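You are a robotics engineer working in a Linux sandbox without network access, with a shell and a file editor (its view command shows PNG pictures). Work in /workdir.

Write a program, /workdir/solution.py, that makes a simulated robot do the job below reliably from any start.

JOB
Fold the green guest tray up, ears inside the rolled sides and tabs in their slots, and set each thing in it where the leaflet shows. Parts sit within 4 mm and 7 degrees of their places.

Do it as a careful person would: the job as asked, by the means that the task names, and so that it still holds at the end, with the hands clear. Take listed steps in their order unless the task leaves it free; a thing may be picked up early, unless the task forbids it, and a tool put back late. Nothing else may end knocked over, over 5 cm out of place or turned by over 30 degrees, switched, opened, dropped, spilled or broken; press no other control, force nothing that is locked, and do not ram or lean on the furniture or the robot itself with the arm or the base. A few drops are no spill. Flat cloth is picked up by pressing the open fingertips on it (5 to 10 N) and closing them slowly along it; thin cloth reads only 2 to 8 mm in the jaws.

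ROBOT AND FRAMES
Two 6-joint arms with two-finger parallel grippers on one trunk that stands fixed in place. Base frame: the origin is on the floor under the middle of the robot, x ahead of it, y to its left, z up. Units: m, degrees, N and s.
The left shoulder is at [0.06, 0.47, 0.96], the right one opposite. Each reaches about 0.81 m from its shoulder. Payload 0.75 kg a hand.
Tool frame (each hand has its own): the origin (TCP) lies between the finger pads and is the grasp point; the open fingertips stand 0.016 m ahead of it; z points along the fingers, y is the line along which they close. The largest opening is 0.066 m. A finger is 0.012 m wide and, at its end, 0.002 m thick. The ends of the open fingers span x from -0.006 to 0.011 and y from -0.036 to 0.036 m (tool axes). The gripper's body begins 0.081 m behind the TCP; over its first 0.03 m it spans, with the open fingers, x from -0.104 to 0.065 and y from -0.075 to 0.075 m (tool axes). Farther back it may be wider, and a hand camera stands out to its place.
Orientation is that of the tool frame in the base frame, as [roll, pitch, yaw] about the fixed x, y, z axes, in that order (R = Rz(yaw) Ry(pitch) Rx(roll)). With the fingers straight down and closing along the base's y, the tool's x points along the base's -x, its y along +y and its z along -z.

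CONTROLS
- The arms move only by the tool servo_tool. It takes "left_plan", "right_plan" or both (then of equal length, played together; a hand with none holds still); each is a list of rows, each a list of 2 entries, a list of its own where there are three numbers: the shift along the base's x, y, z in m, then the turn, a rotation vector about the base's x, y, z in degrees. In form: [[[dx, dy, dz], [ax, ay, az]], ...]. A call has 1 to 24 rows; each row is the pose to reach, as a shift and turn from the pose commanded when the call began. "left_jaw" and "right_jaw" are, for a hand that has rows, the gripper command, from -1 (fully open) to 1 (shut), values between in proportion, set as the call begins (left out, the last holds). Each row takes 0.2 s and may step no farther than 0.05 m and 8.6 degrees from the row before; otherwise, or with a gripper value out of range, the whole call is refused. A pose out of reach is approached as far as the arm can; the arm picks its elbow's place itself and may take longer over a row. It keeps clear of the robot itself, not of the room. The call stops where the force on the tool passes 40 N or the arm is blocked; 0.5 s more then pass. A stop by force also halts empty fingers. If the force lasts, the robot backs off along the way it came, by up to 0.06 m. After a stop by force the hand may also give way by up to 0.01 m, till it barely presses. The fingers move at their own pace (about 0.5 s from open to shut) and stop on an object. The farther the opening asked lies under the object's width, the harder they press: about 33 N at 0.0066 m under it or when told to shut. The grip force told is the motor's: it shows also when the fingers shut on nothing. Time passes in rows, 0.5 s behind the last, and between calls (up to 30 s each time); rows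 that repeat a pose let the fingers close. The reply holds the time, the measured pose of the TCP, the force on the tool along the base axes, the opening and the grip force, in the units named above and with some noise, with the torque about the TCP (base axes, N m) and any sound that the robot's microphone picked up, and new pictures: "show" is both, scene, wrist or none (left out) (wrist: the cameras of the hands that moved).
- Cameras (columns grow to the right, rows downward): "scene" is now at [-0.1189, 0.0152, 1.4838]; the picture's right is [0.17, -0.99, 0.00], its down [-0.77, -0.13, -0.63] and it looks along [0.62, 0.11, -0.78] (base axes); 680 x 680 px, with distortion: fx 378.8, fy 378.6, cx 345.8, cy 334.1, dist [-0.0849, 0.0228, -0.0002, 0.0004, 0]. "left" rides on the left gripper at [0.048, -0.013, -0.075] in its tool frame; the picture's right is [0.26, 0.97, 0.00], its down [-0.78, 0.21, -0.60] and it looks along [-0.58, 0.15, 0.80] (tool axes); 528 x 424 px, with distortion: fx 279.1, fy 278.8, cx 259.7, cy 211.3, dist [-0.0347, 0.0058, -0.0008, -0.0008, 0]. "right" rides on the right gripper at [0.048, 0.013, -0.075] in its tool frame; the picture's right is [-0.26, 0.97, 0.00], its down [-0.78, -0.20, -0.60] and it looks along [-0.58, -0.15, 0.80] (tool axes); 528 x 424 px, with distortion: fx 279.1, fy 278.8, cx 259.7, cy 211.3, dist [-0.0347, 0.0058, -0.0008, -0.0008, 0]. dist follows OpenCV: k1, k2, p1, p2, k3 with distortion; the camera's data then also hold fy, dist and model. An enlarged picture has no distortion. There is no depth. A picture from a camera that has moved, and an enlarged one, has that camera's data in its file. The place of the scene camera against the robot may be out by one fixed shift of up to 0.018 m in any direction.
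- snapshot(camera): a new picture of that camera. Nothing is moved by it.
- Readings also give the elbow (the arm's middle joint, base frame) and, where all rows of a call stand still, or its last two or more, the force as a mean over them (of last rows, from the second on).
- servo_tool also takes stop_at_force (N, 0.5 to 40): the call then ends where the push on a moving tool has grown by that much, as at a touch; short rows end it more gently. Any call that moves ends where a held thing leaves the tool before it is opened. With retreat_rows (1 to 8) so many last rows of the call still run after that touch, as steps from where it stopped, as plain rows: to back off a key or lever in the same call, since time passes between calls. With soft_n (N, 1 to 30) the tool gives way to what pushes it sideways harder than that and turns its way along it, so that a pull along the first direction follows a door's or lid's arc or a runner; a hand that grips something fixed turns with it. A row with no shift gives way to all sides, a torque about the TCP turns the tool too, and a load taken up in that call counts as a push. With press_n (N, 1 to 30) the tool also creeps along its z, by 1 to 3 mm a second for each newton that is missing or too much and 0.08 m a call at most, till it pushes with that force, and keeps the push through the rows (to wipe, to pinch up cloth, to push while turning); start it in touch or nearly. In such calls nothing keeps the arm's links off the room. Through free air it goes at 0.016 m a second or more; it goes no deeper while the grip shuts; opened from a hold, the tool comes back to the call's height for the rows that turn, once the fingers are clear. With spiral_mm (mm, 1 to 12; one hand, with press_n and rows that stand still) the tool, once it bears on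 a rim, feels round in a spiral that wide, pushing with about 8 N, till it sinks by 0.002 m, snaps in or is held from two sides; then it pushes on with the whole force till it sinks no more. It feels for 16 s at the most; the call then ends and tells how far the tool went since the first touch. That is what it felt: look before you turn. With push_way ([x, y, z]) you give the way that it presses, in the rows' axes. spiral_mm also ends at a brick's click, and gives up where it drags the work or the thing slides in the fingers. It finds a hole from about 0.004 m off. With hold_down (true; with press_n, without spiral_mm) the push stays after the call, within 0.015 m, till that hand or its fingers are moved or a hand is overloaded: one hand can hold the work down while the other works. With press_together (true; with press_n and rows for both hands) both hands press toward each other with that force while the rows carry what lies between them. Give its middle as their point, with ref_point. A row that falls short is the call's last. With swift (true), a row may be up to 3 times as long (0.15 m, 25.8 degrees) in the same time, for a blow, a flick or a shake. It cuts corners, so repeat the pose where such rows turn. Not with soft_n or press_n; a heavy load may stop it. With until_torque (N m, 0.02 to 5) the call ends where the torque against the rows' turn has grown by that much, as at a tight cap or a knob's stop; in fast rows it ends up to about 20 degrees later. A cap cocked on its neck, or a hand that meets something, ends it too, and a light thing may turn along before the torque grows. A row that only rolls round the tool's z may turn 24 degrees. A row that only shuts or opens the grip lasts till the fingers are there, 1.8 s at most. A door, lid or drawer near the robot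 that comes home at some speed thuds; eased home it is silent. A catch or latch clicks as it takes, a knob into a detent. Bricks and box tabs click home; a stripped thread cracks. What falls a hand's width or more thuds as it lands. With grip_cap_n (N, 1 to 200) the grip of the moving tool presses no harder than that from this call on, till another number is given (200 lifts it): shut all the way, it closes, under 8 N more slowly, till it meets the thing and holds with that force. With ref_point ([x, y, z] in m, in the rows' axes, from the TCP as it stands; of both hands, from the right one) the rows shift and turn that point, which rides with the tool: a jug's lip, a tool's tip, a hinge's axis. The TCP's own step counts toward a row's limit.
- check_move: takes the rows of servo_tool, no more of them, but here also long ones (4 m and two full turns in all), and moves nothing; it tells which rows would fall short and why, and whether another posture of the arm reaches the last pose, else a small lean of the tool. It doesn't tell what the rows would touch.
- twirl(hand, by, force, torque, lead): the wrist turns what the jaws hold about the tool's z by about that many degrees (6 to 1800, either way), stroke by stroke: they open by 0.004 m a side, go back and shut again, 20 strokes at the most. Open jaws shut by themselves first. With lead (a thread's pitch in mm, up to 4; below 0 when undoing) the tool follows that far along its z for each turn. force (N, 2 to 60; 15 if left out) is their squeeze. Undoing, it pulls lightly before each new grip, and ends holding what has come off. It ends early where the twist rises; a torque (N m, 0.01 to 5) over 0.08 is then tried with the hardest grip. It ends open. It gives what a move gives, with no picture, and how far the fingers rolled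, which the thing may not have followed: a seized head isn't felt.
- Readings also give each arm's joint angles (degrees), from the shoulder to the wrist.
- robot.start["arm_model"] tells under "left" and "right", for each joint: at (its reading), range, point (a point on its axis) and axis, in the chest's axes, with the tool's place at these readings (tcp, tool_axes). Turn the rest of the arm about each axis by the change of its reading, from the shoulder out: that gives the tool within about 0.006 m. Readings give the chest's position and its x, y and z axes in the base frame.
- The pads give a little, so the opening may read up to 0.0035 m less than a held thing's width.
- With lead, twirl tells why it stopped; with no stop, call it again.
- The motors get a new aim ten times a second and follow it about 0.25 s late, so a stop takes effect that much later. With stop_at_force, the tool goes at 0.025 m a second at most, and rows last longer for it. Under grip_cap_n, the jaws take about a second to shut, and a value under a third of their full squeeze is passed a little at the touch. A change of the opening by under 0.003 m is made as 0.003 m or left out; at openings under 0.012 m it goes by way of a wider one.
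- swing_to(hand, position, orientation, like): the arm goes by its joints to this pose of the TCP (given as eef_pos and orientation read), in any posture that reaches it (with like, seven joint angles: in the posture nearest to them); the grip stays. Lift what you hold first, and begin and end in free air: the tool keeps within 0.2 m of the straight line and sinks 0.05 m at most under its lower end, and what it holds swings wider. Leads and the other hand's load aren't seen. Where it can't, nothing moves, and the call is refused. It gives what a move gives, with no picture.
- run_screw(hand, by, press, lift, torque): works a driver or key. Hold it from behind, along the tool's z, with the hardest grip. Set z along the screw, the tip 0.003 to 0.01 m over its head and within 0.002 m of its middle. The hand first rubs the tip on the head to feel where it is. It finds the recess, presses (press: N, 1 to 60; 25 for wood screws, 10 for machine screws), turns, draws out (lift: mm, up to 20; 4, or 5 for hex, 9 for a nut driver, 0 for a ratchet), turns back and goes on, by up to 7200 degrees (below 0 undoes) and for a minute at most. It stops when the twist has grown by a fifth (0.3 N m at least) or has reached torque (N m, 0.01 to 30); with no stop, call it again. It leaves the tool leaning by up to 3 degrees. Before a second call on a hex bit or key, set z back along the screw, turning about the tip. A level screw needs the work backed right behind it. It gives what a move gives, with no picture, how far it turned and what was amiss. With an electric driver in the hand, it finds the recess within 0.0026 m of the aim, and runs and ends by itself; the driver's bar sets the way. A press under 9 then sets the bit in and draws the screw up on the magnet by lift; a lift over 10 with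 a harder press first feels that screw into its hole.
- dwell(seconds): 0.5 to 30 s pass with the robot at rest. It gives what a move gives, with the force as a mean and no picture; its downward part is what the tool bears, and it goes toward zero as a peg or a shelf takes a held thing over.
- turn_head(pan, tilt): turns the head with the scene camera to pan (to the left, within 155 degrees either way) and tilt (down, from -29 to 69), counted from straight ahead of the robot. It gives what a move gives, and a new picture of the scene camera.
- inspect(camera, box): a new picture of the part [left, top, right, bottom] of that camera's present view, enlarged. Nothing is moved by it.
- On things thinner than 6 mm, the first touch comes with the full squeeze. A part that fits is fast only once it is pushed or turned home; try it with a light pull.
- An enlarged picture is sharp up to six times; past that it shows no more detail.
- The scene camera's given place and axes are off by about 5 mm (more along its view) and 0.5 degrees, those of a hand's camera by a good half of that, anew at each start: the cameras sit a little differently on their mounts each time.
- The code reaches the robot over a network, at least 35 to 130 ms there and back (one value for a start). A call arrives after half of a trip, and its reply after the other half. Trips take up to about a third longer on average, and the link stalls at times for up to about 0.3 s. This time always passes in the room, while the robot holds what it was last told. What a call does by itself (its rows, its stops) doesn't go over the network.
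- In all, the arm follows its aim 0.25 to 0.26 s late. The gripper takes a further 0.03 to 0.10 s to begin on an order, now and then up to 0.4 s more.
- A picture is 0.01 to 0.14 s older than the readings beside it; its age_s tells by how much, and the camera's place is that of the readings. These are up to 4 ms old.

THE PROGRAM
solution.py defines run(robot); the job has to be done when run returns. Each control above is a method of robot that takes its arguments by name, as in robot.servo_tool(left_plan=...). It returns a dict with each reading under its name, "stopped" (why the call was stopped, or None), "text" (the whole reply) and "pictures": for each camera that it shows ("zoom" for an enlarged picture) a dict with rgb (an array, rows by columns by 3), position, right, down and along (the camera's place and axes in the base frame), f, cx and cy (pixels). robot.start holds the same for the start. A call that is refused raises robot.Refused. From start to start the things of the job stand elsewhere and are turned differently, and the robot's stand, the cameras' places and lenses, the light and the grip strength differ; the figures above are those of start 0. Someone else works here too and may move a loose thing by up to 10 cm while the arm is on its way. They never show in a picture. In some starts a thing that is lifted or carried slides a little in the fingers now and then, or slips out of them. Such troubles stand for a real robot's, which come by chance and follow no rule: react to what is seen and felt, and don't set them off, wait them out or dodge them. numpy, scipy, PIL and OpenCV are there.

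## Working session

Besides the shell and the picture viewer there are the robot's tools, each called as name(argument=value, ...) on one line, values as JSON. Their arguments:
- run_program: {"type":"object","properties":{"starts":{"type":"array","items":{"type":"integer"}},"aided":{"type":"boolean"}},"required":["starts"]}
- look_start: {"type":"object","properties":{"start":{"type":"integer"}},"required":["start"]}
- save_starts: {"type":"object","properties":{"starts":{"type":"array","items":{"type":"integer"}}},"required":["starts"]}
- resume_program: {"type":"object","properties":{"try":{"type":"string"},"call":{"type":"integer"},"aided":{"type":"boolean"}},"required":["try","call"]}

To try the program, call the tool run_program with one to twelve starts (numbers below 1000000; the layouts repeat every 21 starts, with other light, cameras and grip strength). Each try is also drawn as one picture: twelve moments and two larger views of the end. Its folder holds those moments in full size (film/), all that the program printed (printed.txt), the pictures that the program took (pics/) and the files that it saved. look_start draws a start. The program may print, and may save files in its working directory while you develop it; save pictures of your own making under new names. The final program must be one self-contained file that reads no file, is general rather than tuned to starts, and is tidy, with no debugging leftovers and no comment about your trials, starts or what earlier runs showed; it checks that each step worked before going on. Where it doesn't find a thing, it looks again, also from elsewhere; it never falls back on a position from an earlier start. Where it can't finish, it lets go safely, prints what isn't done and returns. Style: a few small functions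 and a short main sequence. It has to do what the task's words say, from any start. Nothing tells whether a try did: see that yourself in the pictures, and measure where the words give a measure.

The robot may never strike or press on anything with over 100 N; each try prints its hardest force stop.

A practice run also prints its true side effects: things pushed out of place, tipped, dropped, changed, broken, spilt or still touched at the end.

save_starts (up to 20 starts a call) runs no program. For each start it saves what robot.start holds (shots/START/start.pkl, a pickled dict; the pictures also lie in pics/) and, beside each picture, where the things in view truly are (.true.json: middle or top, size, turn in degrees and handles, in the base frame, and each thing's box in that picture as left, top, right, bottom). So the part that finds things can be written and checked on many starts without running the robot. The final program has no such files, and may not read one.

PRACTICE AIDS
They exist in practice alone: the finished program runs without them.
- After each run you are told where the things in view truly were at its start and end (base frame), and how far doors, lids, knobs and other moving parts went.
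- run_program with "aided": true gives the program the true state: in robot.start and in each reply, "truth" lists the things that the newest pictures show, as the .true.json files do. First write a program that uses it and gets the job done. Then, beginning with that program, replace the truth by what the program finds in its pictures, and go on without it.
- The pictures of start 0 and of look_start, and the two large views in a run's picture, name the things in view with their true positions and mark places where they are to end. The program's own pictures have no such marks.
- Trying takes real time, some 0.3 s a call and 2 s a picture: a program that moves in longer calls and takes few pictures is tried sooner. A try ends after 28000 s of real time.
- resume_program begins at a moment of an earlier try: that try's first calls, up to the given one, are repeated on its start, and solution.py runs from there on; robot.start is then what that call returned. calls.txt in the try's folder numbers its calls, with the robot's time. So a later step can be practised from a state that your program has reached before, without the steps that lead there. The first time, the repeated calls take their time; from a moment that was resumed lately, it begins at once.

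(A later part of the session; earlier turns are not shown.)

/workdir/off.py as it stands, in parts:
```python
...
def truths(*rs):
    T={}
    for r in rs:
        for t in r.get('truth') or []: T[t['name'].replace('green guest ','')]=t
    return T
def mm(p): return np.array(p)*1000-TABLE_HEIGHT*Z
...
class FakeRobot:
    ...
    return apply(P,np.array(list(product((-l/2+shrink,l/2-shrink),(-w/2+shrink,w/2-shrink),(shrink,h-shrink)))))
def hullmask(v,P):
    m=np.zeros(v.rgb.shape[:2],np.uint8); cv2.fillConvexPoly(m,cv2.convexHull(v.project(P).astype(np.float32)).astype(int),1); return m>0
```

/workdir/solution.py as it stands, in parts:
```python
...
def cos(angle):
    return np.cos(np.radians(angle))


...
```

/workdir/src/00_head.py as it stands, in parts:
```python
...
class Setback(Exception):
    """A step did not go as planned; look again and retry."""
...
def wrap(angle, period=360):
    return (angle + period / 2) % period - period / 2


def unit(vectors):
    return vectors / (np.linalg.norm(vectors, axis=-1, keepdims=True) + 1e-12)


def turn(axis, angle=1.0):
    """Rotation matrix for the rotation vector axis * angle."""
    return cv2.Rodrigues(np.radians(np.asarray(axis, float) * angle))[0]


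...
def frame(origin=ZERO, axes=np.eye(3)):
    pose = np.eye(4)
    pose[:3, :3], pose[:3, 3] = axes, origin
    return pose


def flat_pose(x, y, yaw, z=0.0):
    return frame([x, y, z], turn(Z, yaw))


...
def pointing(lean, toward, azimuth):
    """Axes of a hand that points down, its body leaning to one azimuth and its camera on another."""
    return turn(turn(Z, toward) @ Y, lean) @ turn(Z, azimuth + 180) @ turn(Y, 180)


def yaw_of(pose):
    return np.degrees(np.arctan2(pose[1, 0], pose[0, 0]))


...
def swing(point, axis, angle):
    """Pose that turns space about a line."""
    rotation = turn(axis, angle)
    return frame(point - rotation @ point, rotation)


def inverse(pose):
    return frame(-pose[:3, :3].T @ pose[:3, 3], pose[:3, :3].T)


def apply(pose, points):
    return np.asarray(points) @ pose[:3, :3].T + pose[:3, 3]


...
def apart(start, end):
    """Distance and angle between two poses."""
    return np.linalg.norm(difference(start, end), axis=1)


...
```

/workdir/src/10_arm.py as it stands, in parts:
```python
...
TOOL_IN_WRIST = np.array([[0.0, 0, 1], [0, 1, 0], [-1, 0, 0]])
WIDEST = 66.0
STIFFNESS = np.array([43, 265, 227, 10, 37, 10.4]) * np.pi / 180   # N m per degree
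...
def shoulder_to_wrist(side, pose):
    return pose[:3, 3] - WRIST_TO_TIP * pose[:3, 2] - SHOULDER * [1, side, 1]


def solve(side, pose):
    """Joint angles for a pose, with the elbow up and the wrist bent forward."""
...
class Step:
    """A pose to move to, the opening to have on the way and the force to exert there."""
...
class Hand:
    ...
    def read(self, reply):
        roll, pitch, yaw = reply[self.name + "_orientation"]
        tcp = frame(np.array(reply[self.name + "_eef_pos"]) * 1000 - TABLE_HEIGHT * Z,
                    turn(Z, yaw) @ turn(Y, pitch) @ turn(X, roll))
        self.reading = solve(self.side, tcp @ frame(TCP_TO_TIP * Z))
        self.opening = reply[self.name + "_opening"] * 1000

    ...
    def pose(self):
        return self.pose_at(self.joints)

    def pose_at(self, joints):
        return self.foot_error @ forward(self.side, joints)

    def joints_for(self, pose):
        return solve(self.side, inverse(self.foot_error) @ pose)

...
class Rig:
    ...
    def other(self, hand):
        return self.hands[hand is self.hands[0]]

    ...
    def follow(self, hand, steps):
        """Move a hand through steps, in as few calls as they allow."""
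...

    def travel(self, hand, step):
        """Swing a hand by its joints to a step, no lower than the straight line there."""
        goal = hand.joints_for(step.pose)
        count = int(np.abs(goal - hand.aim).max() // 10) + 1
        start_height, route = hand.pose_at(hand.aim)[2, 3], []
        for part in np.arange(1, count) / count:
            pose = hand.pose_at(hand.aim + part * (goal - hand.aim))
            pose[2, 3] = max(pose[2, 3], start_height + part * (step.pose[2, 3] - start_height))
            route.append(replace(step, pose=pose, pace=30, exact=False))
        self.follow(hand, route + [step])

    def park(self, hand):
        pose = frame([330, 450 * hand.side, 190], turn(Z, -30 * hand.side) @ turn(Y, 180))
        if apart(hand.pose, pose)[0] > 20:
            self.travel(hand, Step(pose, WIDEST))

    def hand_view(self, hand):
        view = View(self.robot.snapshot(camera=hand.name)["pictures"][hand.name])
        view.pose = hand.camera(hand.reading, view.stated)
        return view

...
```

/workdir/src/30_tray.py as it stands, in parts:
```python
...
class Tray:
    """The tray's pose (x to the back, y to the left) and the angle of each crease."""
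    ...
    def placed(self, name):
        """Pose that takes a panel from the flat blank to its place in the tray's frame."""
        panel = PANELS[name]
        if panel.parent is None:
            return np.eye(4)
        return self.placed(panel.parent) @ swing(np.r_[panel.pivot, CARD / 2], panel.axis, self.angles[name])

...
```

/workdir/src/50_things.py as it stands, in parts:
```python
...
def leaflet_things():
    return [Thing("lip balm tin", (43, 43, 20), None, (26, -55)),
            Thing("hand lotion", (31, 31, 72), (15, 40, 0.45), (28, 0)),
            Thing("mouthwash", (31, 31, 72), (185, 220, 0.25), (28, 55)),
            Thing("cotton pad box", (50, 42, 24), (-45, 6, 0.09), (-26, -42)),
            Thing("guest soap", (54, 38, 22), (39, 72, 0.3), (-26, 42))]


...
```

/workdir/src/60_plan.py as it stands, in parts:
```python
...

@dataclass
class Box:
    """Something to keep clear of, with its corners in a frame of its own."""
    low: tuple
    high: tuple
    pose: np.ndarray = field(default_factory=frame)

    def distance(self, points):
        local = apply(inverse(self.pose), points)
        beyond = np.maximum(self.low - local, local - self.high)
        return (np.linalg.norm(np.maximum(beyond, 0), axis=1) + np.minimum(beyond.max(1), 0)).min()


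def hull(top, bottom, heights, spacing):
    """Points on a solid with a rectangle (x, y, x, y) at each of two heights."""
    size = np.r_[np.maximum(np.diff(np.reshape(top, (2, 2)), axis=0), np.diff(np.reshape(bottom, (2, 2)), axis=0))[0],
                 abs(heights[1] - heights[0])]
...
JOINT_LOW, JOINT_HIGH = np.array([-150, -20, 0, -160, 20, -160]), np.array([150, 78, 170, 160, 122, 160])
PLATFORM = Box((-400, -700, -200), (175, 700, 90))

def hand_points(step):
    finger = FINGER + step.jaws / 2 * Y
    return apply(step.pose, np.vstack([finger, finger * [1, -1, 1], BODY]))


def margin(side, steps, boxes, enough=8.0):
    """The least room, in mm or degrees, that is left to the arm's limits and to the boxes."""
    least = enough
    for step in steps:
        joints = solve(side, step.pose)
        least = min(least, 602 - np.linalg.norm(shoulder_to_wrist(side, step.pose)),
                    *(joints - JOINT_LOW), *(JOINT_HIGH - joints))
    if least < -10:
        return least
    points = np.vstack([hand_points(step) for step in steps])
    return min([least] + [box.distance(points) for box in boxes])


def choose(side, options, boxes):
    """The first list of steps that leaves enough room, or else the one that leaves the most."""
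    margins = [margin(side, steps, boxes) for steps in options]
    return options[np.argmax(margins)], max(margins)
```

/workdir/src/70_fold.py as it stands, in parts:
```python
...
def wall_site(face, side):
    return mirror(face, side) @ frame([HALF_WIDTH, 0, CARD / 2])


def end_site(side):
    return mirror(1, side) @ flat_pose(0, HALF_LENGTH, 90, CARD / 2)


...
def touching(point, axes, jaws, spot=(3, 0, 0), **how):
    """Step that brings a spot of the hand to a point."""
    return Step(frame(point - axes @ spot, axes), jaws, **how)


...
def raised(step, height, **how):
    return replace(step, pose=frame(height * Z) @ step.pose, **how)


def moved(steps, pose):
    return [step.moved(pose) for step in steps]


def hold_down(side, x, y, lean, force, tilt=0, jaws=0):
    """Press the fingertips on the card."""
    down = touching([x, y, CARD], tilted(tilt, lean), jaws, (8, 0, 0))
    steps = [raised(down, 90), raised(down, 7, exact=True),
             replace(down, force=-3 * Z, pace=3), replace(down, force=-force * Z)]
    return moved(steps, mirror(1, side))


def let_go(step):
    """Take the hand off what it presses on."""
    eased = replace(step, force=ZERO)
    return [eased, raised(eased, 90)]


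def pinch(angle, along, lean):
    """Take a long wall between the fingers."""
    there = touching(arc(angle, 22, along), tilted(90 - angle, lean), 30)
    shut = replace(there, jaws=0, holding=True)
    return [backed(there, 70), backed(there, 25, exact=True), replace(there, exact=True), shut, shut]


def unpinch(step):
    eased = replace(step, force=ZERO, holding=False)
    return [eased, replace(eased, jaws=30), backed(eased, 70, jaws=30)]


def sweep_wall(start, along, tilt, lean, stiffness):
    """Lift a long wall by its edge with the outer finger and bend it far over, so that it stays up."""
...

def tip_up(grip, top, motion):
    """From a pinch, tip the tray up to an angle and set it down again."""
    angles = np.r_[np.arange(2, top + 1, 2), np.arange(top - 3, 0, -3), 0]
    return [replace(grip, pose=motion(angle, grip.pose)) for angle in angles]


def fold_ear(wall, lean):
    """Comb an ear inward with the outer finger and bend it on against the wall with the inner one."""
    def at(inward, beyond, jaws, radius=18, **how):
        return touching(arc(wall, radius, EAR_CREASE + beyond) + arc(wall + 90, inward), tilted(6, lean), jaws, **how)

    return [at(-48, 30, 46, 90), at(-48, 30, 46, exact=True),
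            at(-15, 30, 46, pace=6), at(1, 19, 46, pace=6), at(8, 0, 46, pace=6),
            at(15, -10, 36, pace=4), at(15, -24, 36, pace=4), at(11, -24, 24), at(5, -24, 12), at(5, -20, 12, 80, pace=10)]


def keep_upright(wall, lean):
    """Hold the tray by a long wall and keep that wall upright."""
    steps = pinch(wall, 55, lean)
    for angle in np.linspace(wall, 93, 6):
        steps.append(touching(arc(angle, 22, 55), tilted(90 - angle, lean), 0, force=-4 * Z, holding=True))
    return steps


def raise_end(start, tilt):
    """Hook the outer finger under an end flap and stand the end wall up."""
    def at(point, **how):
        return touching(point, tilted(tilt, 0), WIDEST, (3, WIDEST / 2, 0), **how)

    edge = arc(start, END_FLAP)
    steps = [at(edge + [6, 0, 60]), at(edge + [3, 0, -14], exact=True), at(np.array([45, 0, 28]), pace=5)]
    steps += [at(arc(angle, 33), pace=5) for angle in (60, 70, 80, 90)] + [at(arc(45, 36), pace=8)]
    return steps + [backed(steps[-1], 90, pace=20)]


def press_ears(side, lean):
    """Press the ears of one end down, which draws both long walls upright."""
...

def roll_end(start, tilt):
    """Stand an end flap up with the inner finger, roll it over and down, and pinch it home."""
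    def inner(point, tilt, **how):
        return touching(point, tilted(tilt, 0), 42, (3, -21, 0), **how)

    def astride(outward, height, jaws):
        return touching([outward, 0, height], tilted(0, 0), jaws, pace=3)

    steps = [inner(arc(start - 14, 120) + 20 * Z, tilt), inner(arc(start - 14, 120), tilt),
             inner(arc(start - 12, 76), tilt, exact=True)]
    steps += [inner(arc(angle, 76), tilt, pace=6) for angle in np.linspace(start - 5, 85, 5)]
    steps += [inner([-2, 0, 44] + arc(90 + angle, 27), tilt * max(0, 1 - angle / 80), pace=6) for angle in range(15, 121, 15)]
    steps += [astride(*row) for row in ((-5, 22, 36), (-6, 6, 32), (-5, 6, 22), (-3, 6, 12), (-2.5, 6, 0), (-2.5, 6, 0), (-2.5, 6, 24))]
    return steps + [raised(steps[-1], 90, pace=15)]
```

```bash
cd /workdir && cat > src/65_bench.py <<'EOF'
# ---------------------------------------------------------------- the workplace

@dataclass
class Bench:
    """What is known of the workplace."""
    rig: Rig
    tray: Tray
    things: list
    edge: float                 # x of the table's front edge
    board: float                # y at which the next workplace begins
    leaflet: np.ndarray

    def fixtures(self):
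        leaning = frame(axes=turn(Y, 21))
        return [PLATFORM, Box((0, -210, 0), (5, 210, 320), self.leaflet @ leaning),
                Box((0, 55, 0), (5, 600, 340), frame([self.edge + 270, self.board, 0]) @ leaning),
                Box((self.edge + 8, self.board, -50), (self.edge + 400, self.board + 700, 10)),
                Box((self.edge + 90, self.board + 6, 0), (self.edge + 300, self.board + 700, 47)),
                Box((self.edge + 40, self.board + 18, 0), (self.edge + 400, self.board + 700, 35)),
                Box((self.edge + 395, -900, -50), (self.edge + 600, 900, 900))]

    def boxes(self, but=None):
        return self.fixtures() + [box for thing in self.things if thing is not but for box in boxes_of(thing, thing.pose)]

    def by_nearness(self):
        """Both hands, the one on the tray's side first."""
        return sorted(self.rig.hands, key=lambda hand: -hand.side * self.tray.pose[1, 3])

    def hand(self, side):
        return self.rig.hands[side == RIGHT]

    def begin(self, hand, options):
        """Choose a move that has room, check on the tray from its first pose and make the move."""
        margins = [margin(hand.side, moved(steps, self.tray.pose), self.boxes()) for steps in options]
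        if max(margins) < 0:
            raise Setback("there is no room for the hand")
        steps = options[np.argmax(margins)]
        self.rig.travel(hand, steps[0].moved(self.tray.pose))
        self.check_tray(hand)
        self.go(hand, steps)
        return steps[-1]

    def go(self, hand, steps):
        self.rig.follow(hand, moved(steps, self.tray.pose))


def boxes_of(thing, pose):
    length, width, height = thing.size
    if thing.bottle:
        return [Box((0, 0, 0), (0, 0, 56), pose, width / 2), Box((0, 0, 0), (0, 0, height), pose, CAP_WIDTH / 2)]
    if thing.round:
        return [Box((0, 0, 0), (0, 0, height), pose, width / 2)]
    return [Box((-length / 2, -width / 2, 0), (length / 2, width / 2, height), pose)]


EOF
python3 - <<'EOF'
s=open('src/60_plan.py').read()
a=s.index("@dataclass\nclass Box"); b=s.index("def hull")
s=s[:a]+'''@dataclass
class Box:
    """Something to keep clear of: a box in a frame of its own, widened all round by a radius."""
    low: tuple
    high: tuple
    pose: np.ndarray = field(default_factory=frame)
    radius: float = 0.0

    def distance(self, points):
        local = apply(inverse(self.pose), points)
        x, y, z = np.maximum(self.low - local, local - self.high).T
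        aside = np.hypot(np.maximum(x, 0), np.maximum(y, 0)) + np.minimum(np.maximum(x, y), 0) - self.radius
        return (np.hypot(np.maximum(aside, 0), np.maximum(z, 0)) + np.minimum(np.maximum(aside, z), 0)).min()


'''+s[b:s.index("def choose")]
open('src/60_plan.py','w').write(s)
s=open('src/70_fold.py').read()
s=s[:s.index("def tip_up")]+s[s.index("def fold_ear"):]
s=s.replace("def fold_ear(","def comb_ear(").replace("def raise_end(","def hook_flap(").replace("def roll_end(","def roll_flap(")
open('src/70_fold.py','w').write(s)
EOF
cat > src/75_steps.py <<'EOF'
# ---------------------------------------------------------------- folding steps

LEANS = (25, 35, 45, 55)


def fold_front_wall(bench):
    sweeper, holder = bench.by_nearness()
    held = bench.begin(holder, [hold_down(holder.side, 25, 15, lean, 10) for lean in LEANS[1:]])
    bench.begin(sweeper, [moved(sweep_wall(0, 30, tilt, lean, 2.0), wall_site(FRONT, sweeper.side))
                          for tilt, lean in product((20, 14, 8), (25, 15, 35))])
    bench.go(holder, let_go(held))


def crease_back_wall(bench):
    """Tip the tray up against its back wall, which then stands off the table enough for a fingertip."""
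    def tipped(grip, angles):
        crease = np.array([HALF_WIDTH, 0, CARD / 2])
        return [replace(grip, pose=frame(apply(swing(crease, Y, angle), grip.pose[:3, 3]),
                                         turn(Y, max(angle - 8, 0)) @ grip.pose[:3, :3])) for angle in angles]

    tipper, holder = bench.by_nearness()
    held = bench.begin(holder, [hold_down(holder.side, 76, 50, lean, 7, tilt) for tilt, lean in product((20, 12), LEANS)])
    grips = [moved(pinch(bench.tray.angles["wall", FRONT], 40, lean), wall_site(FRONT, tipper.side)) for lean in LEANS]
    bench.begin(tipper, [grip + tipped(grip[-1], np.r_[2:56:2, 52:15:-3]) for grip in grips])


def fold_back_wall(bench):
    sweeper, holder = bench.by_nearness()
    held = bench.begin(holder, [hold_down(holder.side, -12, 25, lean, 10) for lean in LEANS])
    bench.begin(sweeper, [moved(sweep_wall(bench.tray.angles["wall", BACK], 40, tilt, lean, 1.2), wall_site(BACK, sweeper.side))
                          for tilt, lean in product((18, 10), LEANS)])
    bench.go(holder, let_go(held))


def fold_ears(bench, side, faces):
    holder = bench.hand(-side)
    held = bench.begin(holder, [hold_down(-side, 0, 50, lean, 9) for lean in LEANS])
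    for face in faces:
        bench.begin(bench.hand(side), [moved(comb_ear(bench.tray.angles["wall", face], lean), wall_site(face, side))
                                       for lean in (12, 20, 28, 4)])
    bench.go(holder, let_go(held))


def crease_end(bench, side):
    """Tip the tray up against an end flap, which then stands off the table."""
    def tipping(lean, top):
        grip = moved(pinch(bench.tray.angles["wall", FRONT], 0, lean), wall_site(FRONT, side))
        crease = np.array([0, HALF_LENGTH * side, CARD / 2])
        motions = [frame(-75 * side * (1 - cos(angle)) * Y) @ swing(crease, X, -side * angle)
                   for angle in np.r_[2:top + 1:2, top - 3:0:-3, 0]]
        return grip + [replace(grip[-1].moved(motion), force=-Z) for motion in motions] + unpinch(grip[-1])

    bench.begin(bench.hand(side), [tipping(lean, top) for top, lean in product((60, 52, 44), (8, 0, 20))])


def raise_end(bench, side):
    holder, angles = bench.hand(-side), bench.tray.angles
    held = bench.begin(holder, [moved(keep_upright(angles["wall", FRONT], lean), wall_site(FRONT, -side)) for lean in LEANS])
    bench.begin(bench.hand(side), [moved(hook_flap(angles["outer", side], tilt), end_site(side)) for tilt in (22, 15, 8, 30)])
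    bench.go(holder, unpinch(held))


def roll_end(bench, side):
    holder = bench.hand(-side)
    held = bench.begin(holder, [press_ears(-side, lean) for lean in (6, 14, 22, 30)])
    bench.begin(bench.hand(side), [moved(roll_flap(bench.tray.angles["outer", side], tilt), end_site(side)) for tilt in (18, 10)])
    bench.go(holder, let_go(held))


EOF
cat >> off.py <<'EOF'
import json
def layout(s):
    T={}
    for f in glob.glob(f'/workdir/shots/{s}/pics/*.true.json'):
        for t in json.load(open(f))['things']: T[t['name'].replace('green guest ','')]=t
    for f in glob.glob(f'/workdir/runs/04[2-4]*_start{s}/out.pkl'):
        d=pickle.load(open(f,'rb'))
        if 'zooms' in d: T={**truths(d['start'],d['scene'],*d['zooms'],*[h[2] for h in d['hand']]),**T}
    return T
EOF
python3 - <<'EOF'
exec(open('/workdir/off.py').read())
L={s:layout(s) for s in range(20)}; pickle.dump(L,open('/workdir/layouts.pkl','wb'))
for s,T in L.items():
    f=lambda k:'%4d,%4d'%tuple(mm(T[k]['centre'])[:2]) if k in T else '    ?    '
    print('%2d'%s,*[f(k) for k in ('tray','small trim ring','guest tray leaflet','lip balm tin','hand lotion','guest soap','mouthwash','cotton pad box')],sep=' | ')
EOF
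```

```text
 0 |  501,  98 |  422, 419 |  684,  83 |  567, 317 |  691, 339 |  435, 325 |  408,-202 |  506,-201
 1 |  485, 152 |  422, 469 |  683, 119 |  487, 361 |  577, 352 |  398, 375 |  588,-129 |  467,-155
 2 |  465, -42 |     ?     |     ?     |  505, 220 |  568, 231 |  426, 232 |  572,-307 |  477,-285
 3 |  468,  70 |     ?     |     ?     |  547, 316 |  380, 304 |  435, 320 |  406,-169 |  636,-182
 4 |  442,  91 |  372, 469 |     ?     |  473, 372 |  620, 346 |  356, 340 |  473,-148 |  382,-145
 5 |  437, -20 |     ?     |     ?     |  437, 229 |  592, 191 |  354, 185 |  483,-284 |  395,-269
 6 |  401, -31 |  322, 319 |  592, -45 |  272, 233 |  544, 204 |  332, 220 |  418,-287 |  313,-269
 7 |  452, -73 |  422, 269 |  677,-100 |  541, 172 |  639, 179 |  445, 155 |  544,-305 |  453,-351
 8 |  411,  -6 |     ?     |     ?     |  470, 210 |  625, 231 |  387, 229 |  481,-293 |  369,-282
 9 |  440,  57 |  372, 419 |  632,  55 |  515, 322 |  402, 296 |  619, 327 |  344,-151 |  412,-194
10 |  485,   9 |  422, 369 |  687,  15 |  548, 260 |  710, 264 |  623, 284 |  537,-220 |  427,-216
11 |  390,  67 |  322, 469 |  577,  96 |  476, 365 |  563, 372 |  344, 371 |  413,-161 |  311,-146
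12 |  506,   7 |  422, 369 |  688,  43 |  508, 265 |  576, 253 |  430, 268 |  478,-241 |  398,-233
13 |  446,  26 |  372, 419 |  621,  20 |  456, 304 |  634, 318 |  378, 306 |  430,-191 |  346,-195
14 |  479, -80 |  422, 319 |     ?     |  530, 195 |  614, 209 |  441, 215 |  558,-302 |  414,-302
15 |  431, -68 |  372, 319 |  635, -31 |  608, 232 |  468, 239 |  389, 218 |  639,-290 |  362,-292
16 |  455,  51 |     ?     |  641,  -1 |  565, 280 |  500, 283 |  359, 245 |  572,-256 |  399,-190
17 |  443,  68 |  372, 469 |  632, 109 |  629, 378 |  495, 374 |  349, 332 |  552,-153 |  364,-118
18 |  481, -22 |  422, 319 |  679, -28 |  653, 235 |  375, 244 |  552, 215 |  465,-301 |  632,-303
19 |  448,-127 |  372, 269 |  632, -89 |  460, 163 |  636, 172 |  356, 156 |  637,-348 |  430,-360
```

```bash
cd /workdir && python3 - <<'EOF'
s=open('src/75_steps.py').read()
s=s.replace('''    def tipped(grip, angles):
        crease = np.array([HALF_WIDTH, 0, CARD / 2])
        return [replace(grip, pose=frame(apply(swing(crease, Y, angle), grip.pose[:3, 3]),
                                         turn(Y, max(angle - 8, 0)) @ grip.pose[:3, :3])) for angle in angles]
''','''    def tipping(lean):
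        grip = moved(pinch(bench.tray.angles["wall", FRONT], 40, lean), wall_site(FRONT, tipper.side))
        crease, tip, axes = np.array([HALF_WIDTH, 0, CARD / 2]), grip[-1].pose[:3, 3], grip[-1].pose[:3, :3]
        return grip + [replace(grip[-1], pose=frame(apply(swing(crease, Y, angle), tip), turn(Y, max(angle - 8, 0)) @ axes))
                       for angle in np.r_[2:56:2, 51:-1:-3]] + unpinch(grip[-1])
''')
s=s.replace('''    grips = [moved(pinch(bench.tray.angles["wall", FRONT], 40, lean), wall_site(FRONT, tipper.side)) for lean in LEANS]
    bench.begin(tipper, [grip + tipped(grip[-1], np.r_[2:56:2, 52:15:-3]) for grip in grips])
''','''    steps = bench.approach(tipper, [tipping(lean) for lean in LEANS])
    bench.go(tipper, steps[:-8])
    bench.go(holder, let_go(held))
    bench.go(tipper, steps[-8:])
''')
s=s.replace("bench.begin(","bench.make(")
open('src/75_steps.py','w').write(s)
s=open('src/65_bench.py').read()
a=s.index("    def begin"); b=s.index("    def go(")
s=s[:a]+'''    def approach(self, hand, options):
        """Choose a move that has room, go to its first pose and check on the tray from there."""
        steps = choose(hand.side, options, self.boxes(), self.tray.pose)
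        self.rig.travel(hand, steps[0].moved(self.tray.pose))
        self.check_tray(hand)
        return steps

    def make(self, hand, options):
        """Make one of the moves, which are given in the tray's frame; returns its last step."""
        steps = self.approach(hand, options)
        self.go(hand, steps)
        return steps[-1]

'''+s[b:]
open('src/65_bench.py','w').write(s)
s=open('src/60_plan.py').read()
s+='''def choose(side, options, boxes, pose):
    """The first list of steps that leaves enough room, or else the one that leaves the most."""
    margins = []
    for steps in options:
        margins.append(margin(side, moved(steps, pose), boxes))
        if margins[-1] == ENOUGH:
            break
    if max(margins) < 0:
        raise Setback("there is no room for the hand")
    return options[np.argmax(margins)]


'''
s=s.replace("def margin(side, steps, boxes, enough=8.0):","def margin(side, steps, boxes):").replace("least = enough","least = ENOUGH").replace("PLATFORM = ","ENOUGH = 8.0\nPLATFORM = ")
s=s.replace('''    points = np.vstack([hand_points(step) for step in steps])
''','''    points = np.vstack([hand_points(step) for step in steps])
    points = points[points[:, 2] < 110 + (points[:, 0] > 500) * 250]
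''') if 0 else s
open('src/60_plan.py','w').write(s)
EOF
cat >> off.py <<'EOF'
class NoRig(Rig):
    def __init__(s): super().__init__(FakeRobot({'start':pickle.load(open('/workdir/shots/0/start.pkl','rb'))}))
    def travel(s,*a): pass
    def follow(s,*a): pass
def true_bench(s,LAY=pickle.load(open('/workdir/layouts.pkl','rb'))):
    T=LAY[s]; things=leaflet_things(); c=mm(T['tray']['centre'])
    for th in things: p=mm(T[th.name]['centre']); th.pose=flat_pose(p[0],p[1],T[th.name]['yaw'])
    if 'small trim ring' in T: edge,board=mm(T['small trim ring']['centre'])[:2]-[72,44]
    else: edge={2:350,3:300,5:300,8:250,16:300}[s]; board=np.ceil((max(t.pose[1,3] for t in things)+10)/50)*50+25
    l=T.get('guest tray leaflet'); L=flat_pose(*mm(l['centre'])[:2],l['yaw']+90)@frame([-57,0,0]) if l else flat_pose(edge+275,c[1]+10,0)
    b=Bench(NoRig(),Tray(flat_pose(c[0],c[1],wrap(T['tray']['yaw']+90,180))),things,edge,board,L); b.check_tray=lambda h:None
    return b
EOF
cat > t26.py <<'EOF'
exec(open('off.py').read())
log=[]
def choose(side,options,boxes,pose):
    ms=[]
    for st in options:
        ms.append(margin(side,moved(st,pose),boxes))
        if ms[-1]==ENOUGH: break
    log.append('%d/%d'%(max(ms),np.argmax(ms)) if len(ms)>1 else '.'); return options[np.argmax(ms)]
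def one(s):
    b=true_bench(s); rims=np.vstack([r[0] for r in RIMS.values()])[::3]; ys=np.arange(-160,161,5)
    room=np.array([min(x.distance(apply(flat_pose(b.edge+82,y,0),rims+2*Z)) for x in b.boxes()[1:]) for y in ys])
    k=np.argmax(np.minimum(room,45)-0.15*abs(ys)); b.tray.pose=flat_pose(b.edge+82,ys[k],0); A=b.tray.angles; out='%2d e%d y%4d room %2d '%(s,b.edge,ys[k],room[k])
    def do(n,f,*a):
        log.clear(); f(b,*a); return ' '+n+' '+' '.join(log)
    out+=do('F',fold_front_wall); A['wall',-1]=76; out+=do('CB',crease_back_wall); A['wall',1]=18; out+=do('B',fold_back_wall); A['wall',1]=76
    for sd in (1,-1): out+=do('E',fold_ears,sd,(-1,1))
    for sd in (1,-1): out+=do('CE',crease_end,sd); A['outer',sd]=24; out+=do('R',raise_end,sd); A['outer',sd]=43; out+=do('L',roll_end,sd)
    return out
from multiprocessing import Pool
with Pool(2) as p: print('\n'.join(p.map(one,range(20))))
EOF
time OMP_NUM_THREADS=1 OPENBLAS_NUM_THREADS=1 python3 t26.py
```

```text
 0 e350 y  55 room 46  F 8/1 5/7 CB -1/7 -3/1 B . 8/4 E . 8/3 . E . . 2/2 CE -6/1 R 0/0 . L . . CE -7/1 R -2/1 . L . 1/1
 1 e350 y 105 room 36  F 0/2 2/8 CB -12/7 0/1 B 7/2 8/1 E 8/2 4/3 . E . . -19/2 CE -5/1 R 7/0 . L 8/1 . CE -7/5 R 1/1 . L . -9/0
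 2 e350 y -25 room 35  F . 8/7 CB 1/7 0/2 B . 8/6 E . 8/3 6/2 E . 8/3 8/1 CE -7/1 R -1/2 . L . . CE -6/1 R 2/2 . L . .
 3 e300 y  65 room 25  F . 0/7 CB 5/7 -5/1 B . . E . 4/3 . E . 8/3 8/1 CE -11/4 R -1/2 8/2 L . -4/1 CE -12/1 R -4/1 6/2 L . -4/1
 4 e300 y  95 room 15  F 8/1 -1/8 CB 2/7 -7/1 B . . E . 1/3 . E . . 4/1 CE -10/1 R 1/0 . L . . CE -12/7 R -9/1 . L . 8/1
 5 e300 y   0 room -2  F . 8/7 CB 8/2 -8/0 B . 8/1 E . 8/3 . E . 8/3 . CE -12/1 R -8/1 4/0 L . . CE -12/1 R -8/1 . L . .
 6 e250 y -20 room 19  F 8/1 -8/7 CB . -13/0 B . . E 8/2 -7/3 . E . -7/3 . CE -17/4 R -15/0 . L . 8/1 CE -17/1 R -10/0 . L . .
 7 e350 y -95 room 25  F 2/2 2/7 CB -9/7 0/1 B 8/2 8/1 E . . -14/2 E 8/1 5/3 8/3 CE -8/5 R 0/1 . L . -2/0 CE -5/1 R 5/0 . L 8/1 .
 8 e250 y -25 room 33  F 8/1 -8/7 CB . -14/0 B . . E 8/2 -7/3 . E . -7/3 . CE -17/1 R -15/0 . L . . CE -17/1 R -10/0 . L . .
 9 e300 y  70 room 12  F . 0/7 CB 5/7 -5/1 B . . E . 4/3 . E . . 8/1 CE -11/4 R -1/0 0/2 L . -8/1 CE -12/1 R -5/1 6/2 L . 8/1
10 e350 y  50 room 42  F 8/1 6/7 CB -1/7 -3/2 B . 8/5 E . 8/3 . E . . 3/2 CE -6/1 R 0/2 . L . . CE -7/1 R -3/1 . L . .
11 e250 y 115 room 35  F . -8/7 CB 6/7 -15/0 B . . E . -7/3 . E 8/1 -7/3 8/1 CE -15/4 R 0/0 . L . . CE -15/7 R -14/0 . L . .
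12 e350 y  20 room 27  F . 8/7 CB 2/7 0/2 B . 7/6 E . 8/3 6/0 E . 8/3 7/2 CE -6/1 R 3/2 . L . . CE -7/1 R -1/2 . L . .
13 e300 y  50 room 28  F . 2/7 CB 7/6 -6/1 B . . E . 6/3 . E . 8/3 8/1 CE -11/1 R -3/2 . L . . CE -12/1 R -4/1 8/1 L . .
14 e350 y -45 room 34  F . 6/7 CB 0/7 -2/2 B . 8/5 E . . 4/2 E . 8/3 . CE -7/1 R -3/1 . L . . CE -6/1 R 1/2 . L . .
15 e300 y -40 room 30  F . 3/7 CB 8/6 -7/1 B . . E . 8/3 . E . 7/3 . CE -12/1 R -5/1 . L . . CE -11/1 R -5/0 . L . .
16 e300 y   0 room -2  F . 8/7 CB 8/2 -8/0 B . 8/1 E . 8/3 . E . 8/3 . CE -12/1 R -8/1 . L . 8/1 CE -12/1 R -8/1 -2/2 L . 8/1
17 e300 y -55 room  6  F . 0/7 CB 6/6 -6/1 B . 0/4 E -10/0 8/3 8/1 E . -1/3 . CE -12/1 R -4/1 . L . . CE -11/1 R -2/2 . L . -3/0
18 e350 y -10 room 45  F . 8/7 CB 3/7 2/2 B . 6/6 E . 8/3 8/2 E . 8/3 8/1 CE -7/1 R 0/2 . L . . CE -6/4 R 3/2 . L . .
19 e300 y-105 room 39  F 7/1 0/8 CB 0/7 -8/1 B . . E . . 6/2 E . 1/3 . CE -12/7 R -10/1 . L . 6/0 CE -10/1 R 2/0 . L . .
real	0m18.017s
user	0m27.265s
sys	0m4.735s
```

```bash
cd /workdir && cat >> off.py <<'EOF'
def why(side,steps,boxes):
    w=[]
    for i,step in enumerate(steps):
        j=solve(side,step.pose); w.append((602-np.linalg.norm(shoulder_to_wrist(side,step.pose)),'reach',i))
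        w+=[(v,'lo%d'%k,i) for k,v in enumerate(j-JOINT_LOW)]+[(v,'hi%d'%k,i) for k,v in enumerate(JOINT_HIGH-j)]
        P=hand_points(step); w+=[(b.distance(P),'box%d'%k,i) for k,b in enumerate(boxes)]
    m=min(w); return '%d:%s@%d'%m
EOF
sed -i "s|log.append('%d/%d'%(max(ms),np.argmax(ms)) if len(ms)>1 else '.')|log.append('%d/'%np.argmax(ms)+why(side,moved(options[np.argmax(ms)],pose),boxes) if max(ms)<4 else '.')|; s/range(20))))/(0,1,3,5,6,7,9,11,13,17))))/" t26.py; OMP_NUM_THREADS=1 OPENBLAS_NUM_THREADS=1 python3 t26.py
```

```text
 0 e350 y  55 room 46  F . . CB 7/-1:hi1@2 1/-3:lo4@2 B . . E . . . E . . 2/2:hi1@1 CE 1/-6:lo4@21 R 0/0:lo4@2 . L . . CE 1/-7:lo4@26 R 1/-2:lo4@2 . L . 1/1:box10@1
 1 e350 y 105 room 36  F 2/0:hi1@2 8/2:lo4@1 CB 7/-12:hi1@2 1/0:lo4@7 B . . E . . . E . . 2/-19:reach@0 CE 1/-5:lo4@19 R . . L . . CE 5/-7:lo4@17 R 1/1:lo4@2 . L . 0/-9:hi1@17
 3 e300 y  65 room 25  F . 7/0:lo4@1 CB . 1/-5:lo4@8 B . . E . . . E . . . CE 4/-11:lo4@21 R 2/-1:lo4@2 . L . 1/-4:box9@2 CE 1/-12:lo4@26 R 1/-4:hi5@2 . L . 1/-4:box11@2
 5 e300 y   0 room -2  F . . CB . 0/-8:lo4@2 B . . E . . . E . . . CE 1/-12:lo4@23 R 1/-8:lo4@2 . L . . CE 1/-12:lo4@23 R 1/-8:lo4@2 . L . .
 6 e250 y -20 room 19  F . 7/-8:box0@1 CB . 0/-13:lo4@2 B . . E . 3/-7:box0@1 . E . 3/-7:box0@1 . CE 4/-17:lo4@24 R 0/-15:lo4@2 . L . . CE 1/-17:lo4@22 R 0/-10:lo4@2 . L . .
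 7 e350 y -95 room 25  F 2/2:hi1@2 7/2:lo4@1 CB 7/-9:hi1@2 1/0:lo4@6 B . . E . . 2/-14:reach@0 E . . . CE 5/-8:lo4@17 R 1/0:lo4@2 . L . 0/-2:hi1@17 CE 1/-5:lo4@20 R . . L . .
 9 e300 y  70 room 12  F . 7/0:lo4@1 CB . 1/-5:lo4@8 B . . E . . . E . . . CE 4/-11:lo4@21 R 0/-1:lo4@2 2/0:box9@1 L . 1/-8:box9@2 CE 1/-12:lo4@26 R 1/-5:hi5@2 . L . .
11 e250 y 115 room 35  F . 7/-8:box0@1 CB . 0/-15:lo4@1 B . . E . 3/-7:box0@1 . E . 3/-7:box0@1 . CE 4/-15:lo4@19 R 0/0:box0@2 . L . . CE 7/-15:lo4@26 R 0/-14:lo4@1 . L . .
13 e300 y  50 room 28  F . 7/2:lo4@1 CB . 1/-6:lo4@8 B . . E . . . E . . . CE 1/-11:lo4@21 R 2/-3:lo5@2 . L . . CE 1/-12:lo4@25 R 1/-4:lo4@1 . L . .
17 e300 y -55 room  6  F . 7/0:box12@2 CB . 1/-6:lo4@8 B . 4/0:box11@1 E 0/-10:box12@2 . . E . 3/-1:box12@7 . CE 1/-12:lo4@25 R 1/-4:lo4@1 . L . . CE 1/-11:lo4@21 R 2/-2:hi5@2 . L . 0/-3:box12@17
```

```bash
cd /workdir && python3 - <<'EOF'
s=open('src/60_plan.py').read()
a=s.index("def hull")
s=s[:a]+'''def hull(near, far, depths, spacing):
    """Points on a solid that has a rectangle (x, y, x, y) at each of two depths."""
    near, far = np.r_[near, depths[0]], np.r_[far, depths[1]]
    size = np.r_[np.maximum(near[2:4] - near[:2], far[2:4] - far[:2]), abs(depths[1] - depths[0])]
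    grid = np.array(list(product(*(np.linspace(0, 1, int(length / spacing) + 2) for length in size))))
    grid = grid[(grid % 1 == 0).any(1)]
    sections = near + grid[:, 2:] * (far - near)
    return np.c_[sections[:, :2] + grid[:, :2] * (sections[:, 2:4] - sections[:, :2]), sections[:, 4]]


FINGER = np.vstack([hull((-3, 0, 8, 2), (-28, 6, 28, 26), (0, -66), 7),
                    hull((-22, 7, 22, 27), (-22, 7, 22, 27), (-66, -86), 12)])
BODY = np.vstack([hull(section, section, depths, spacing) for section, depths, spacing in (
    ((-22, -76, 26, 76), (-86, -114), 10), ((26, -25, 65, 25), (-82, -106), 10), ((-122, -24, -66, 24), (-108, -156), 14),
    ((-66, -20, -20, 20), (-128, -148), 14), ((-44, -30, 26, 30), (-114, -246), 20))])
JOINT_LOW, JOINT_HIGH = np.array([-150, -20, 0, -160, 8, -162]), np.array([150, 79, 170, 160, 122, 162])
ENOUGH = 8.0


def hand_points(step):
    finger = FINGER + step.jaws / 2 * Y
    return apply(step.pose, np.vstack([BODY, finger, finger * [1, -1, 1]]))


class OtherHand:
    """The hand that stands still, as something to keep clear of."""

    def __init__(self, step):
        self.points = cKDTree(hand_points(step))

    def distance(self, points):
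        return min(self.points.query(points, distance_upper_bound=30)[0].min(), 30) - 7


def margin(side, steps, obstacles, touchable):
    """The least room, in mm or degrees, to the arm's limits and the obstacles; fingers may meet the touchable."""
    least = ENOUGH
    for step in steps:
        joints = solve(side, step.pose)
        least = min(least, 602 - np.linalg.norm(shoulder_to_wrist(side, step.pose)),
                    *(joints - JOINT_LOW), *(JOINT_HIGH - joints))
    if least < 0:
        return least
    points = np.array([hand_points(step) for step in steps])
    whole, body = points.reshape(-1, 3), points[:, :len(BODY)].reshape(-1, 3)
    return min([least] + [box.distance(whole) for box in obstacles] + [box.distance(body) for box in touchable])


def roomiest(options, room):
    """The first option that leaves enough room, or else the one that leaves the most; and that room."""
    best = None, -np.inf
    for option in options:
        best = max(best, (option, room(option)), key=lambda result: result[1])
        if best[1] >= ENOUGH:
            break
    return best


'''
s=s.replace('''        local = apply(inverse(self.pose), points)
        x, y, z = np.maximum(self.low - local, local - self.high).T
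''','''        local = apply(inverse(self.pose), points)
        x, y, z = np.maximum(self.low - local, local - self.high).T
''')
open('src/60_plan.py','w').write(s)

s=open('src/65_bench.py').read()
s=s.replace("return [PLATFORM, ","return [Box((-400, -700, -200), (175, 700, 90)), ")
a=s.index("    def boxes("); b=s.index("    def by_nearness")
s=s[:a]+'''    def obstacles(self, but=None):
        return self.fixtures() + [box for thing in self.things if thing is not but for box in boxes_of(thing, thing.pose)]

    def table(self):
        return Box((self.edge, -900, -50), (900, 900, 0))

    def panels(self, padding):
        return [Box(panel.corners.min(0) - padding * Z, panel.corners.max(0) + padding * Z, self.tray.pose @ self.tray.placed(name))
                for name, panel in PANELS.items()]

'''+s[b:]
s=s.replace('''        steps = choose(hand.side, options, self.boxes(), self.tray.pose)
''','''        other = self.rig.other(hand)
        obstacles = self.obstacles() + [OtherHand(Step(other.pose_at(other.aim), other.opening))]
        touchable = self.panels(4) + [self.table()]
        steps, room = roomiest(options, lambda steps: margin(hand.side, moved(steps, self.tray.pose), obstacles, touchable))
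        if room < 0:
            raise Setback("there is no room for the hand")
''')
open('src/65_bench.py','w').write(s)

s=open('src/10_arm.py').read()
a=s.index("    def travel"); b=s.index("    def hand_view")
s=s[:a]+'''    def travel(self, hand, step):
        """Swing a hand by its joints to a step, high over the table on the way."""
        start, goal = hand.pose_at(hand.aim), step.pose.copy()
        start[2, 3], goal[2, 3] = max(start[2, 3], CLEAR_HEIGHT), max(goal[2, 3], CLEAR_HEIGHT)
        first, last = hand.joints_for(start), hand.joints_for(goal)
        route = [hand.pose_at(joints) for joints in np.linspace(first, last, int(np.abs(last - first).max() // 10) + 2)]
        for pose, height in zip(route, np.linspace(start[2, 3], goal[2, 3], len(route))):
            pose[2, 3] = max(pose[2, 3], height)
        self.follow(hand, [replace(step, pose=pose, pace=30, exact=False) for pose in route] + [step])

    def park(self, hand):
        pose = frame([330, 450 * hand.side, 190], pointing(0, 0, 180 - 30 * hand.side))
        if apart(hand.pose, pose)[0] > 20:
            self.travel(hand, Step(pose, WIDEST))

'''+s[b:]
s=s.replace("WIDEST = 66.0","WIDEST, CLEAR_HEIGHT = 66.0, 125.0")
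open('src/10_arm.py','w').write(s)

s=open('src/75_steps.py').read()
s=s.replace("LEANS = (25, 35, 45, 55)","LEANS = (25, 18, 32, 10, 39)")
s=s.replace("hold_down(holder.side, 25, 15, lean, 10) for lean in LEANS[1:]","hold_down(holder.side, 25, 25, lean, 10) for lean in (35, 28, 42)")
s=s.replace("product((20, 14, 8), (25, 15, 35))","product((20, 14, 8), LEANS)")
s=s.replace("hold_down(holder.side, 76, 50, lean, 7, tilt) for tilt, lean in product((20, 12), LEANS)","hold_down(holder.side, 76, along, lean, 7, tilt) for tilt, along, lean in product((20, 15), (50, 70), LEANS)")
s=s.replace("def tipping(lean):\n        grip = moved(pinch(bench.tray.angles[\"wall\", FRONT], 40, lean)","def tipping(along, lean):\n        grip = moved(pinch(bench.tray.angles[\"wall\", FRONT], along, lean)")
s=s.replace("[tipping(lean) for lean in LEANS]","[tipping(along, lean) for along, lean in product((40, 55), LEANS)]")
s=s.replace("hold_down(holder.side, -12, 25, lean, 10) for lean in LEANS","hold_down(holder.side, -12, 35, lean, 10) for lean in (25, 32, 39)")
s=s.replace("hold_down(-side, 0, 50, lean, 9) for lean in LEANS","hold_down(-side, 0, 50, lean, 9) for lean in (25, 32, 18)")
s=s.replace('''    def tipping(lean, top):
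        grip = moved(pinch(bench.tray.angles["wall", FRONT], 0, lean), wall_site(FRONT, side))''','''    def tipping(top, face, lean):
        grip = moved(pinch(bench.tray.angles["wall", face], 0, lean), wall_site(face, side))''')
s=s.replace("[tipping(lean, top) for top, lean in product((60, 52, 44), (8, 0, 20))]","(tipping(*way) for way in product((60, 52, 44), (FRONT, BACK), (8, 0, 18)))")
s=s.replace('''keep_upright(angles["wall", FRONT], lean), wall_site(FRONT, -side)) for lean in LEANS])''','''keep_upright(angles["wall", face], lean), wall_site(face, -side))
                               for face, lean in product((FRONT, BACK), (22, 14, 30))])''')
s=s.replace('''def fold_front_wall''','''def slide(bench, goal):
    """Drag the tray one stroke toward a pose, under both fingertips of one hand."""
    def stroke(turned, lean):
        press = moved(hold_down(hand.side, 0, 20, lean, 6, jaws=WIDEST), flat_pose(0, 0, turned))
        parts = np.linspace(0, 1, int(max(np.linalg.norm(way[:2, 3]) / 8, abs(yaw) / 4)) + 2)[1:]
        drag = [replace(press[-1].moved(flat_pose(*way[:2, 3] * part, yaw * part)), force=2.5 * unit(way[:3, 3]) - 6 * Z)
                for part in parts]
        return press + drag + let_go(drag[-1])

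    hand, way = bench.by_nearness()[0], inverse(bench.tray.pose) @ goal
    yaw = np.clip(yaw_of(way), -65, 65)
    bench.make(hand, (stroke(*option) for option in product((0, -yaw / 2), (15, 25, 0, 35))))


def fold_front_wall''')
open('src/75_steps.py','w').write(s)
EOF
cat > src/80_carry.py <<'EOF'
# ---------------------------------------------------------------- carrying things

def grips(thing):
    """Ways to hold a thing, in its own frame. The grips of one list leave it sitting alike in the hand."""
    height = 43 if thing.bottle else 9
    groups = [(thing.size[0], range(0, 360, 15))] if thing.round else [(thing.size[0], (90, 270)), (thing.size[1], (0, 180))]
    for lean, (width, azimuths) in product((0, 10, -10, 20, -20, 30, -30, 42), groups):
        yield [touching([0, 0, height], pointing(lean, azimuth, azimuth), width) for azimuth in azimuths]


def taking(grip, play):
    """Steps that bring the hand down round a thing, with so much play between the fingers, and lift it."""
    around, shut = replace(grip, jaws=min(grip.jaws + play, WIDEST)), replace(grip, jaws=grip.jaws - 6, holding=True)
    return [raised(around, 90), raised(around, 32, exact=True), replace(around, pace=8, exact=True),
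            shut, shut, raised(shut, 20, pace=8), raised(shut, 90)]


def setting(grip):
    """Steps that set a held thing down and leave it."""
    shut, loose = replace(grip, jaws=grip.jaws - 6, holding=True), replace(grip, jaws=grip.jaws + 8)
    return [raised(shut, 90), raised(shut, 48, exact=True), raised(shut, 6, pace=8, exact=True),
            replace(shut, pace=2, force=-0.5 * Z), loose, loose, raised(loose, 35, pace=7), raised(loose, 90)]


def plan_carry(bench, thing, start, goal):
    """A hand with its steps to take a thing at one pose and to set it down at another, and the room left."""
    obstacles, table = bench.obstacles(thing) + bench.panels(1), [bench.table()]

    def plans():
        for alike, hand in product(grips(thing), bench.rig.hands):
            def room(steps):
                return margin(hand.side, steps[:3] + steps[-4:], obstacles, table)

            takes, to_take = roomiest((taking(grip.moved(start), play) for play in (24, 14, 10) for grip in alike), room)
            if to_take >= 0:
                sets, to_set = roomiest((setting(grip.moved(goal)) for grip in alike), room)
                yield hand, takes, sets, min(to_take, to_set + 4)

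    return roomiest(plans(), lambda plan: plan[3])


EOF
cat > t26.py <<'EOF'
exec(open('off.py').read())
log=[]
def why(side,steps,obs,touch):
    w=[]
    for i,step in enumerate(steps):
        j=solve(side,step.pose); w.append((602-np.linalg.norm(shoulder_to_wrist(side,step.pose)),'reach',i))
        w+=[(v,'lo%d'%k,i) for k,v in enumerate(j-JOINT_LOW)]+[(v,'hi%d'%k,i) for k,v in enumerate(JOINT_HIGH-j)]
        P=hand_points(step); w+=[(b.distance(P),'hand' if isinstance(b,OtherHand) else 'box%d'%k,i) for k,b in enumerate(obs)]+[(b.distance(P[:len(BODY)]),'pan%d'%k,i) for k,b in enumerate(touch)]
    return '%d:%s@%d'%min(w)
def approach(self,hand,options):
    options=list(options); o=self.rig.other(hand); obs=self.obstacles()+([OtherHand(o.st)] if o.st else []); touch=self.panels(4)+[self.table()]
    st,room=roomiest(options,lambda st:margin(hand.side,moved(st,self.tray.pose),obs,touch)); k=[x is st for x in options].index(True)
    log.append('%d/'%k+why(hand.side,moved(st,self.tray.pose),obs,touch) if room<4 else str(k)); hand.st=st[-1].moved(self.tray.pose); return st
Bench.approach=approach
def one(a):
    s,y=a; b=true_bench(s); b.things=[]; b.board=600; b.tray.pose=flat_pose(b.edge+82,y,0); b.leaflet=flat_pose(b.edge+268,y,0); A=b.tray.angles; out='e%d y%4d '%(b.edge,y)
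    def do(n,f,*a):
        for h in b.rig.hands: h.st=None
        log.clear(); f(b,*a); return ' '+n+' '+' '.join(log)
    out+=do('F',fold_front_wall); A['wall',-1]=76; out+=do('CB',crease_back_wall); A['wall',1]=18; out+=do('B',fold_back_wall); A['wall',1]=76
    for sd in (1,-1): out+=do('E',fold_ears,sd,(-1,1)); A['ear',1,sd]=A['ear',-1,sd]=88
    for sd in (1,-1): out+=do('CE',crease_end,sd); A['outer',sd]=24; out+=do('R',raise_end,sd); A['outer',sd]=43
    for sd in (1,-1): out+=do('L',roll_end,sd); A['outer',sd]=A['top',sd]=A['inner',sd]=90
    return out
from multiprocessing import Pool
with Pool(2) as p: print('\n'.join(p.map(one,[(0,0),(0,25),(0,45),(13,0),(13,50),(13,90),(6,0),(6,60),(6,125)])))
EOF
time OMP_NUM_THREADS=1 OPENBLAS_NUM_THREADS=1 python3 t26.py
```

```text
e350 y   0  F 0 1 CB 19 5 B 0 5/-4:hand@10 E 0 2 2 E 0 2 2 CE 7 R 0 0 CE 7 R 0 0 L 0 0 L 0 0
e350 y  25  F 0 1 CB 19/1:hi1@2 6 B 0 4/3:hi1@1 E 0 2 2 E 0 2 2 CE 13 R 0 0 CE 1 R 0 0 L 0 0 L 0 0
e350 y  45  F 0 1 CB 19/-1:hi1@2 1 B 0 4 E 0 2 2 E 0 2 2 CE 7 R 0 0 CE 1 R 1 3 L 0 0 L 0 0
e300 y   0  F 0 1 CB 4 1 B 0 4 E 0 2 2 E 0 2 2 CE 5/0:hi1@2 R 1 3 CE 5/0:hi1@2 R 1 3 L 0 0 L 0 0
e300 y  50  F 0 1/3:lo4@2 CB 19 8 B 0 4 E 0 2 2 E 0 1 2 CE 5 R 0 0 CE 7/0:lo4@25 R 1 3 L 0 0 L 0 0
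e300 y  90  F 0 6/0:hand@13 CB 19/2:hi1@2 8 B 0 4 E 0 2 2 E 0 1 2 CE 3 R 0 0 CE 12/-1:lo4@22 R 3 0 L 0 0 L 0 0
e250 y   0  F 0 12/-8:box0@1 CB 0 1/0:box0@2 B 0 4 E 0 1/-18:box0@1 2 E 0 1/-18:box0@1 2 CE 5 R 3 0 CE 5 R 3 0 L 0 0 L 0 0
e250 y  60  F 0 10/-8:box0@1 CB 4 1/0:box0@2 B 0 4 E 0 1/-18:box0@1 2 E 0 2/-26:box0@1 2 CE 3 R 3 0 CE 5/-5:hi1@2 R 3 0 L 0 0 L 0 0
e250 y 125  F 0 11/-8:box0@1 CB 19 3/0:box0@2 B 0 4 E 0 0/-12:box0@1 2 E 0 3/-7:box0@1 2 CE 3 R 5 0 CE 12/-10:lo5@26 R 3 0 L 0 0 L 0 0
real	0m9.541s
user	0m15.656s
sys	0m1.693s
```

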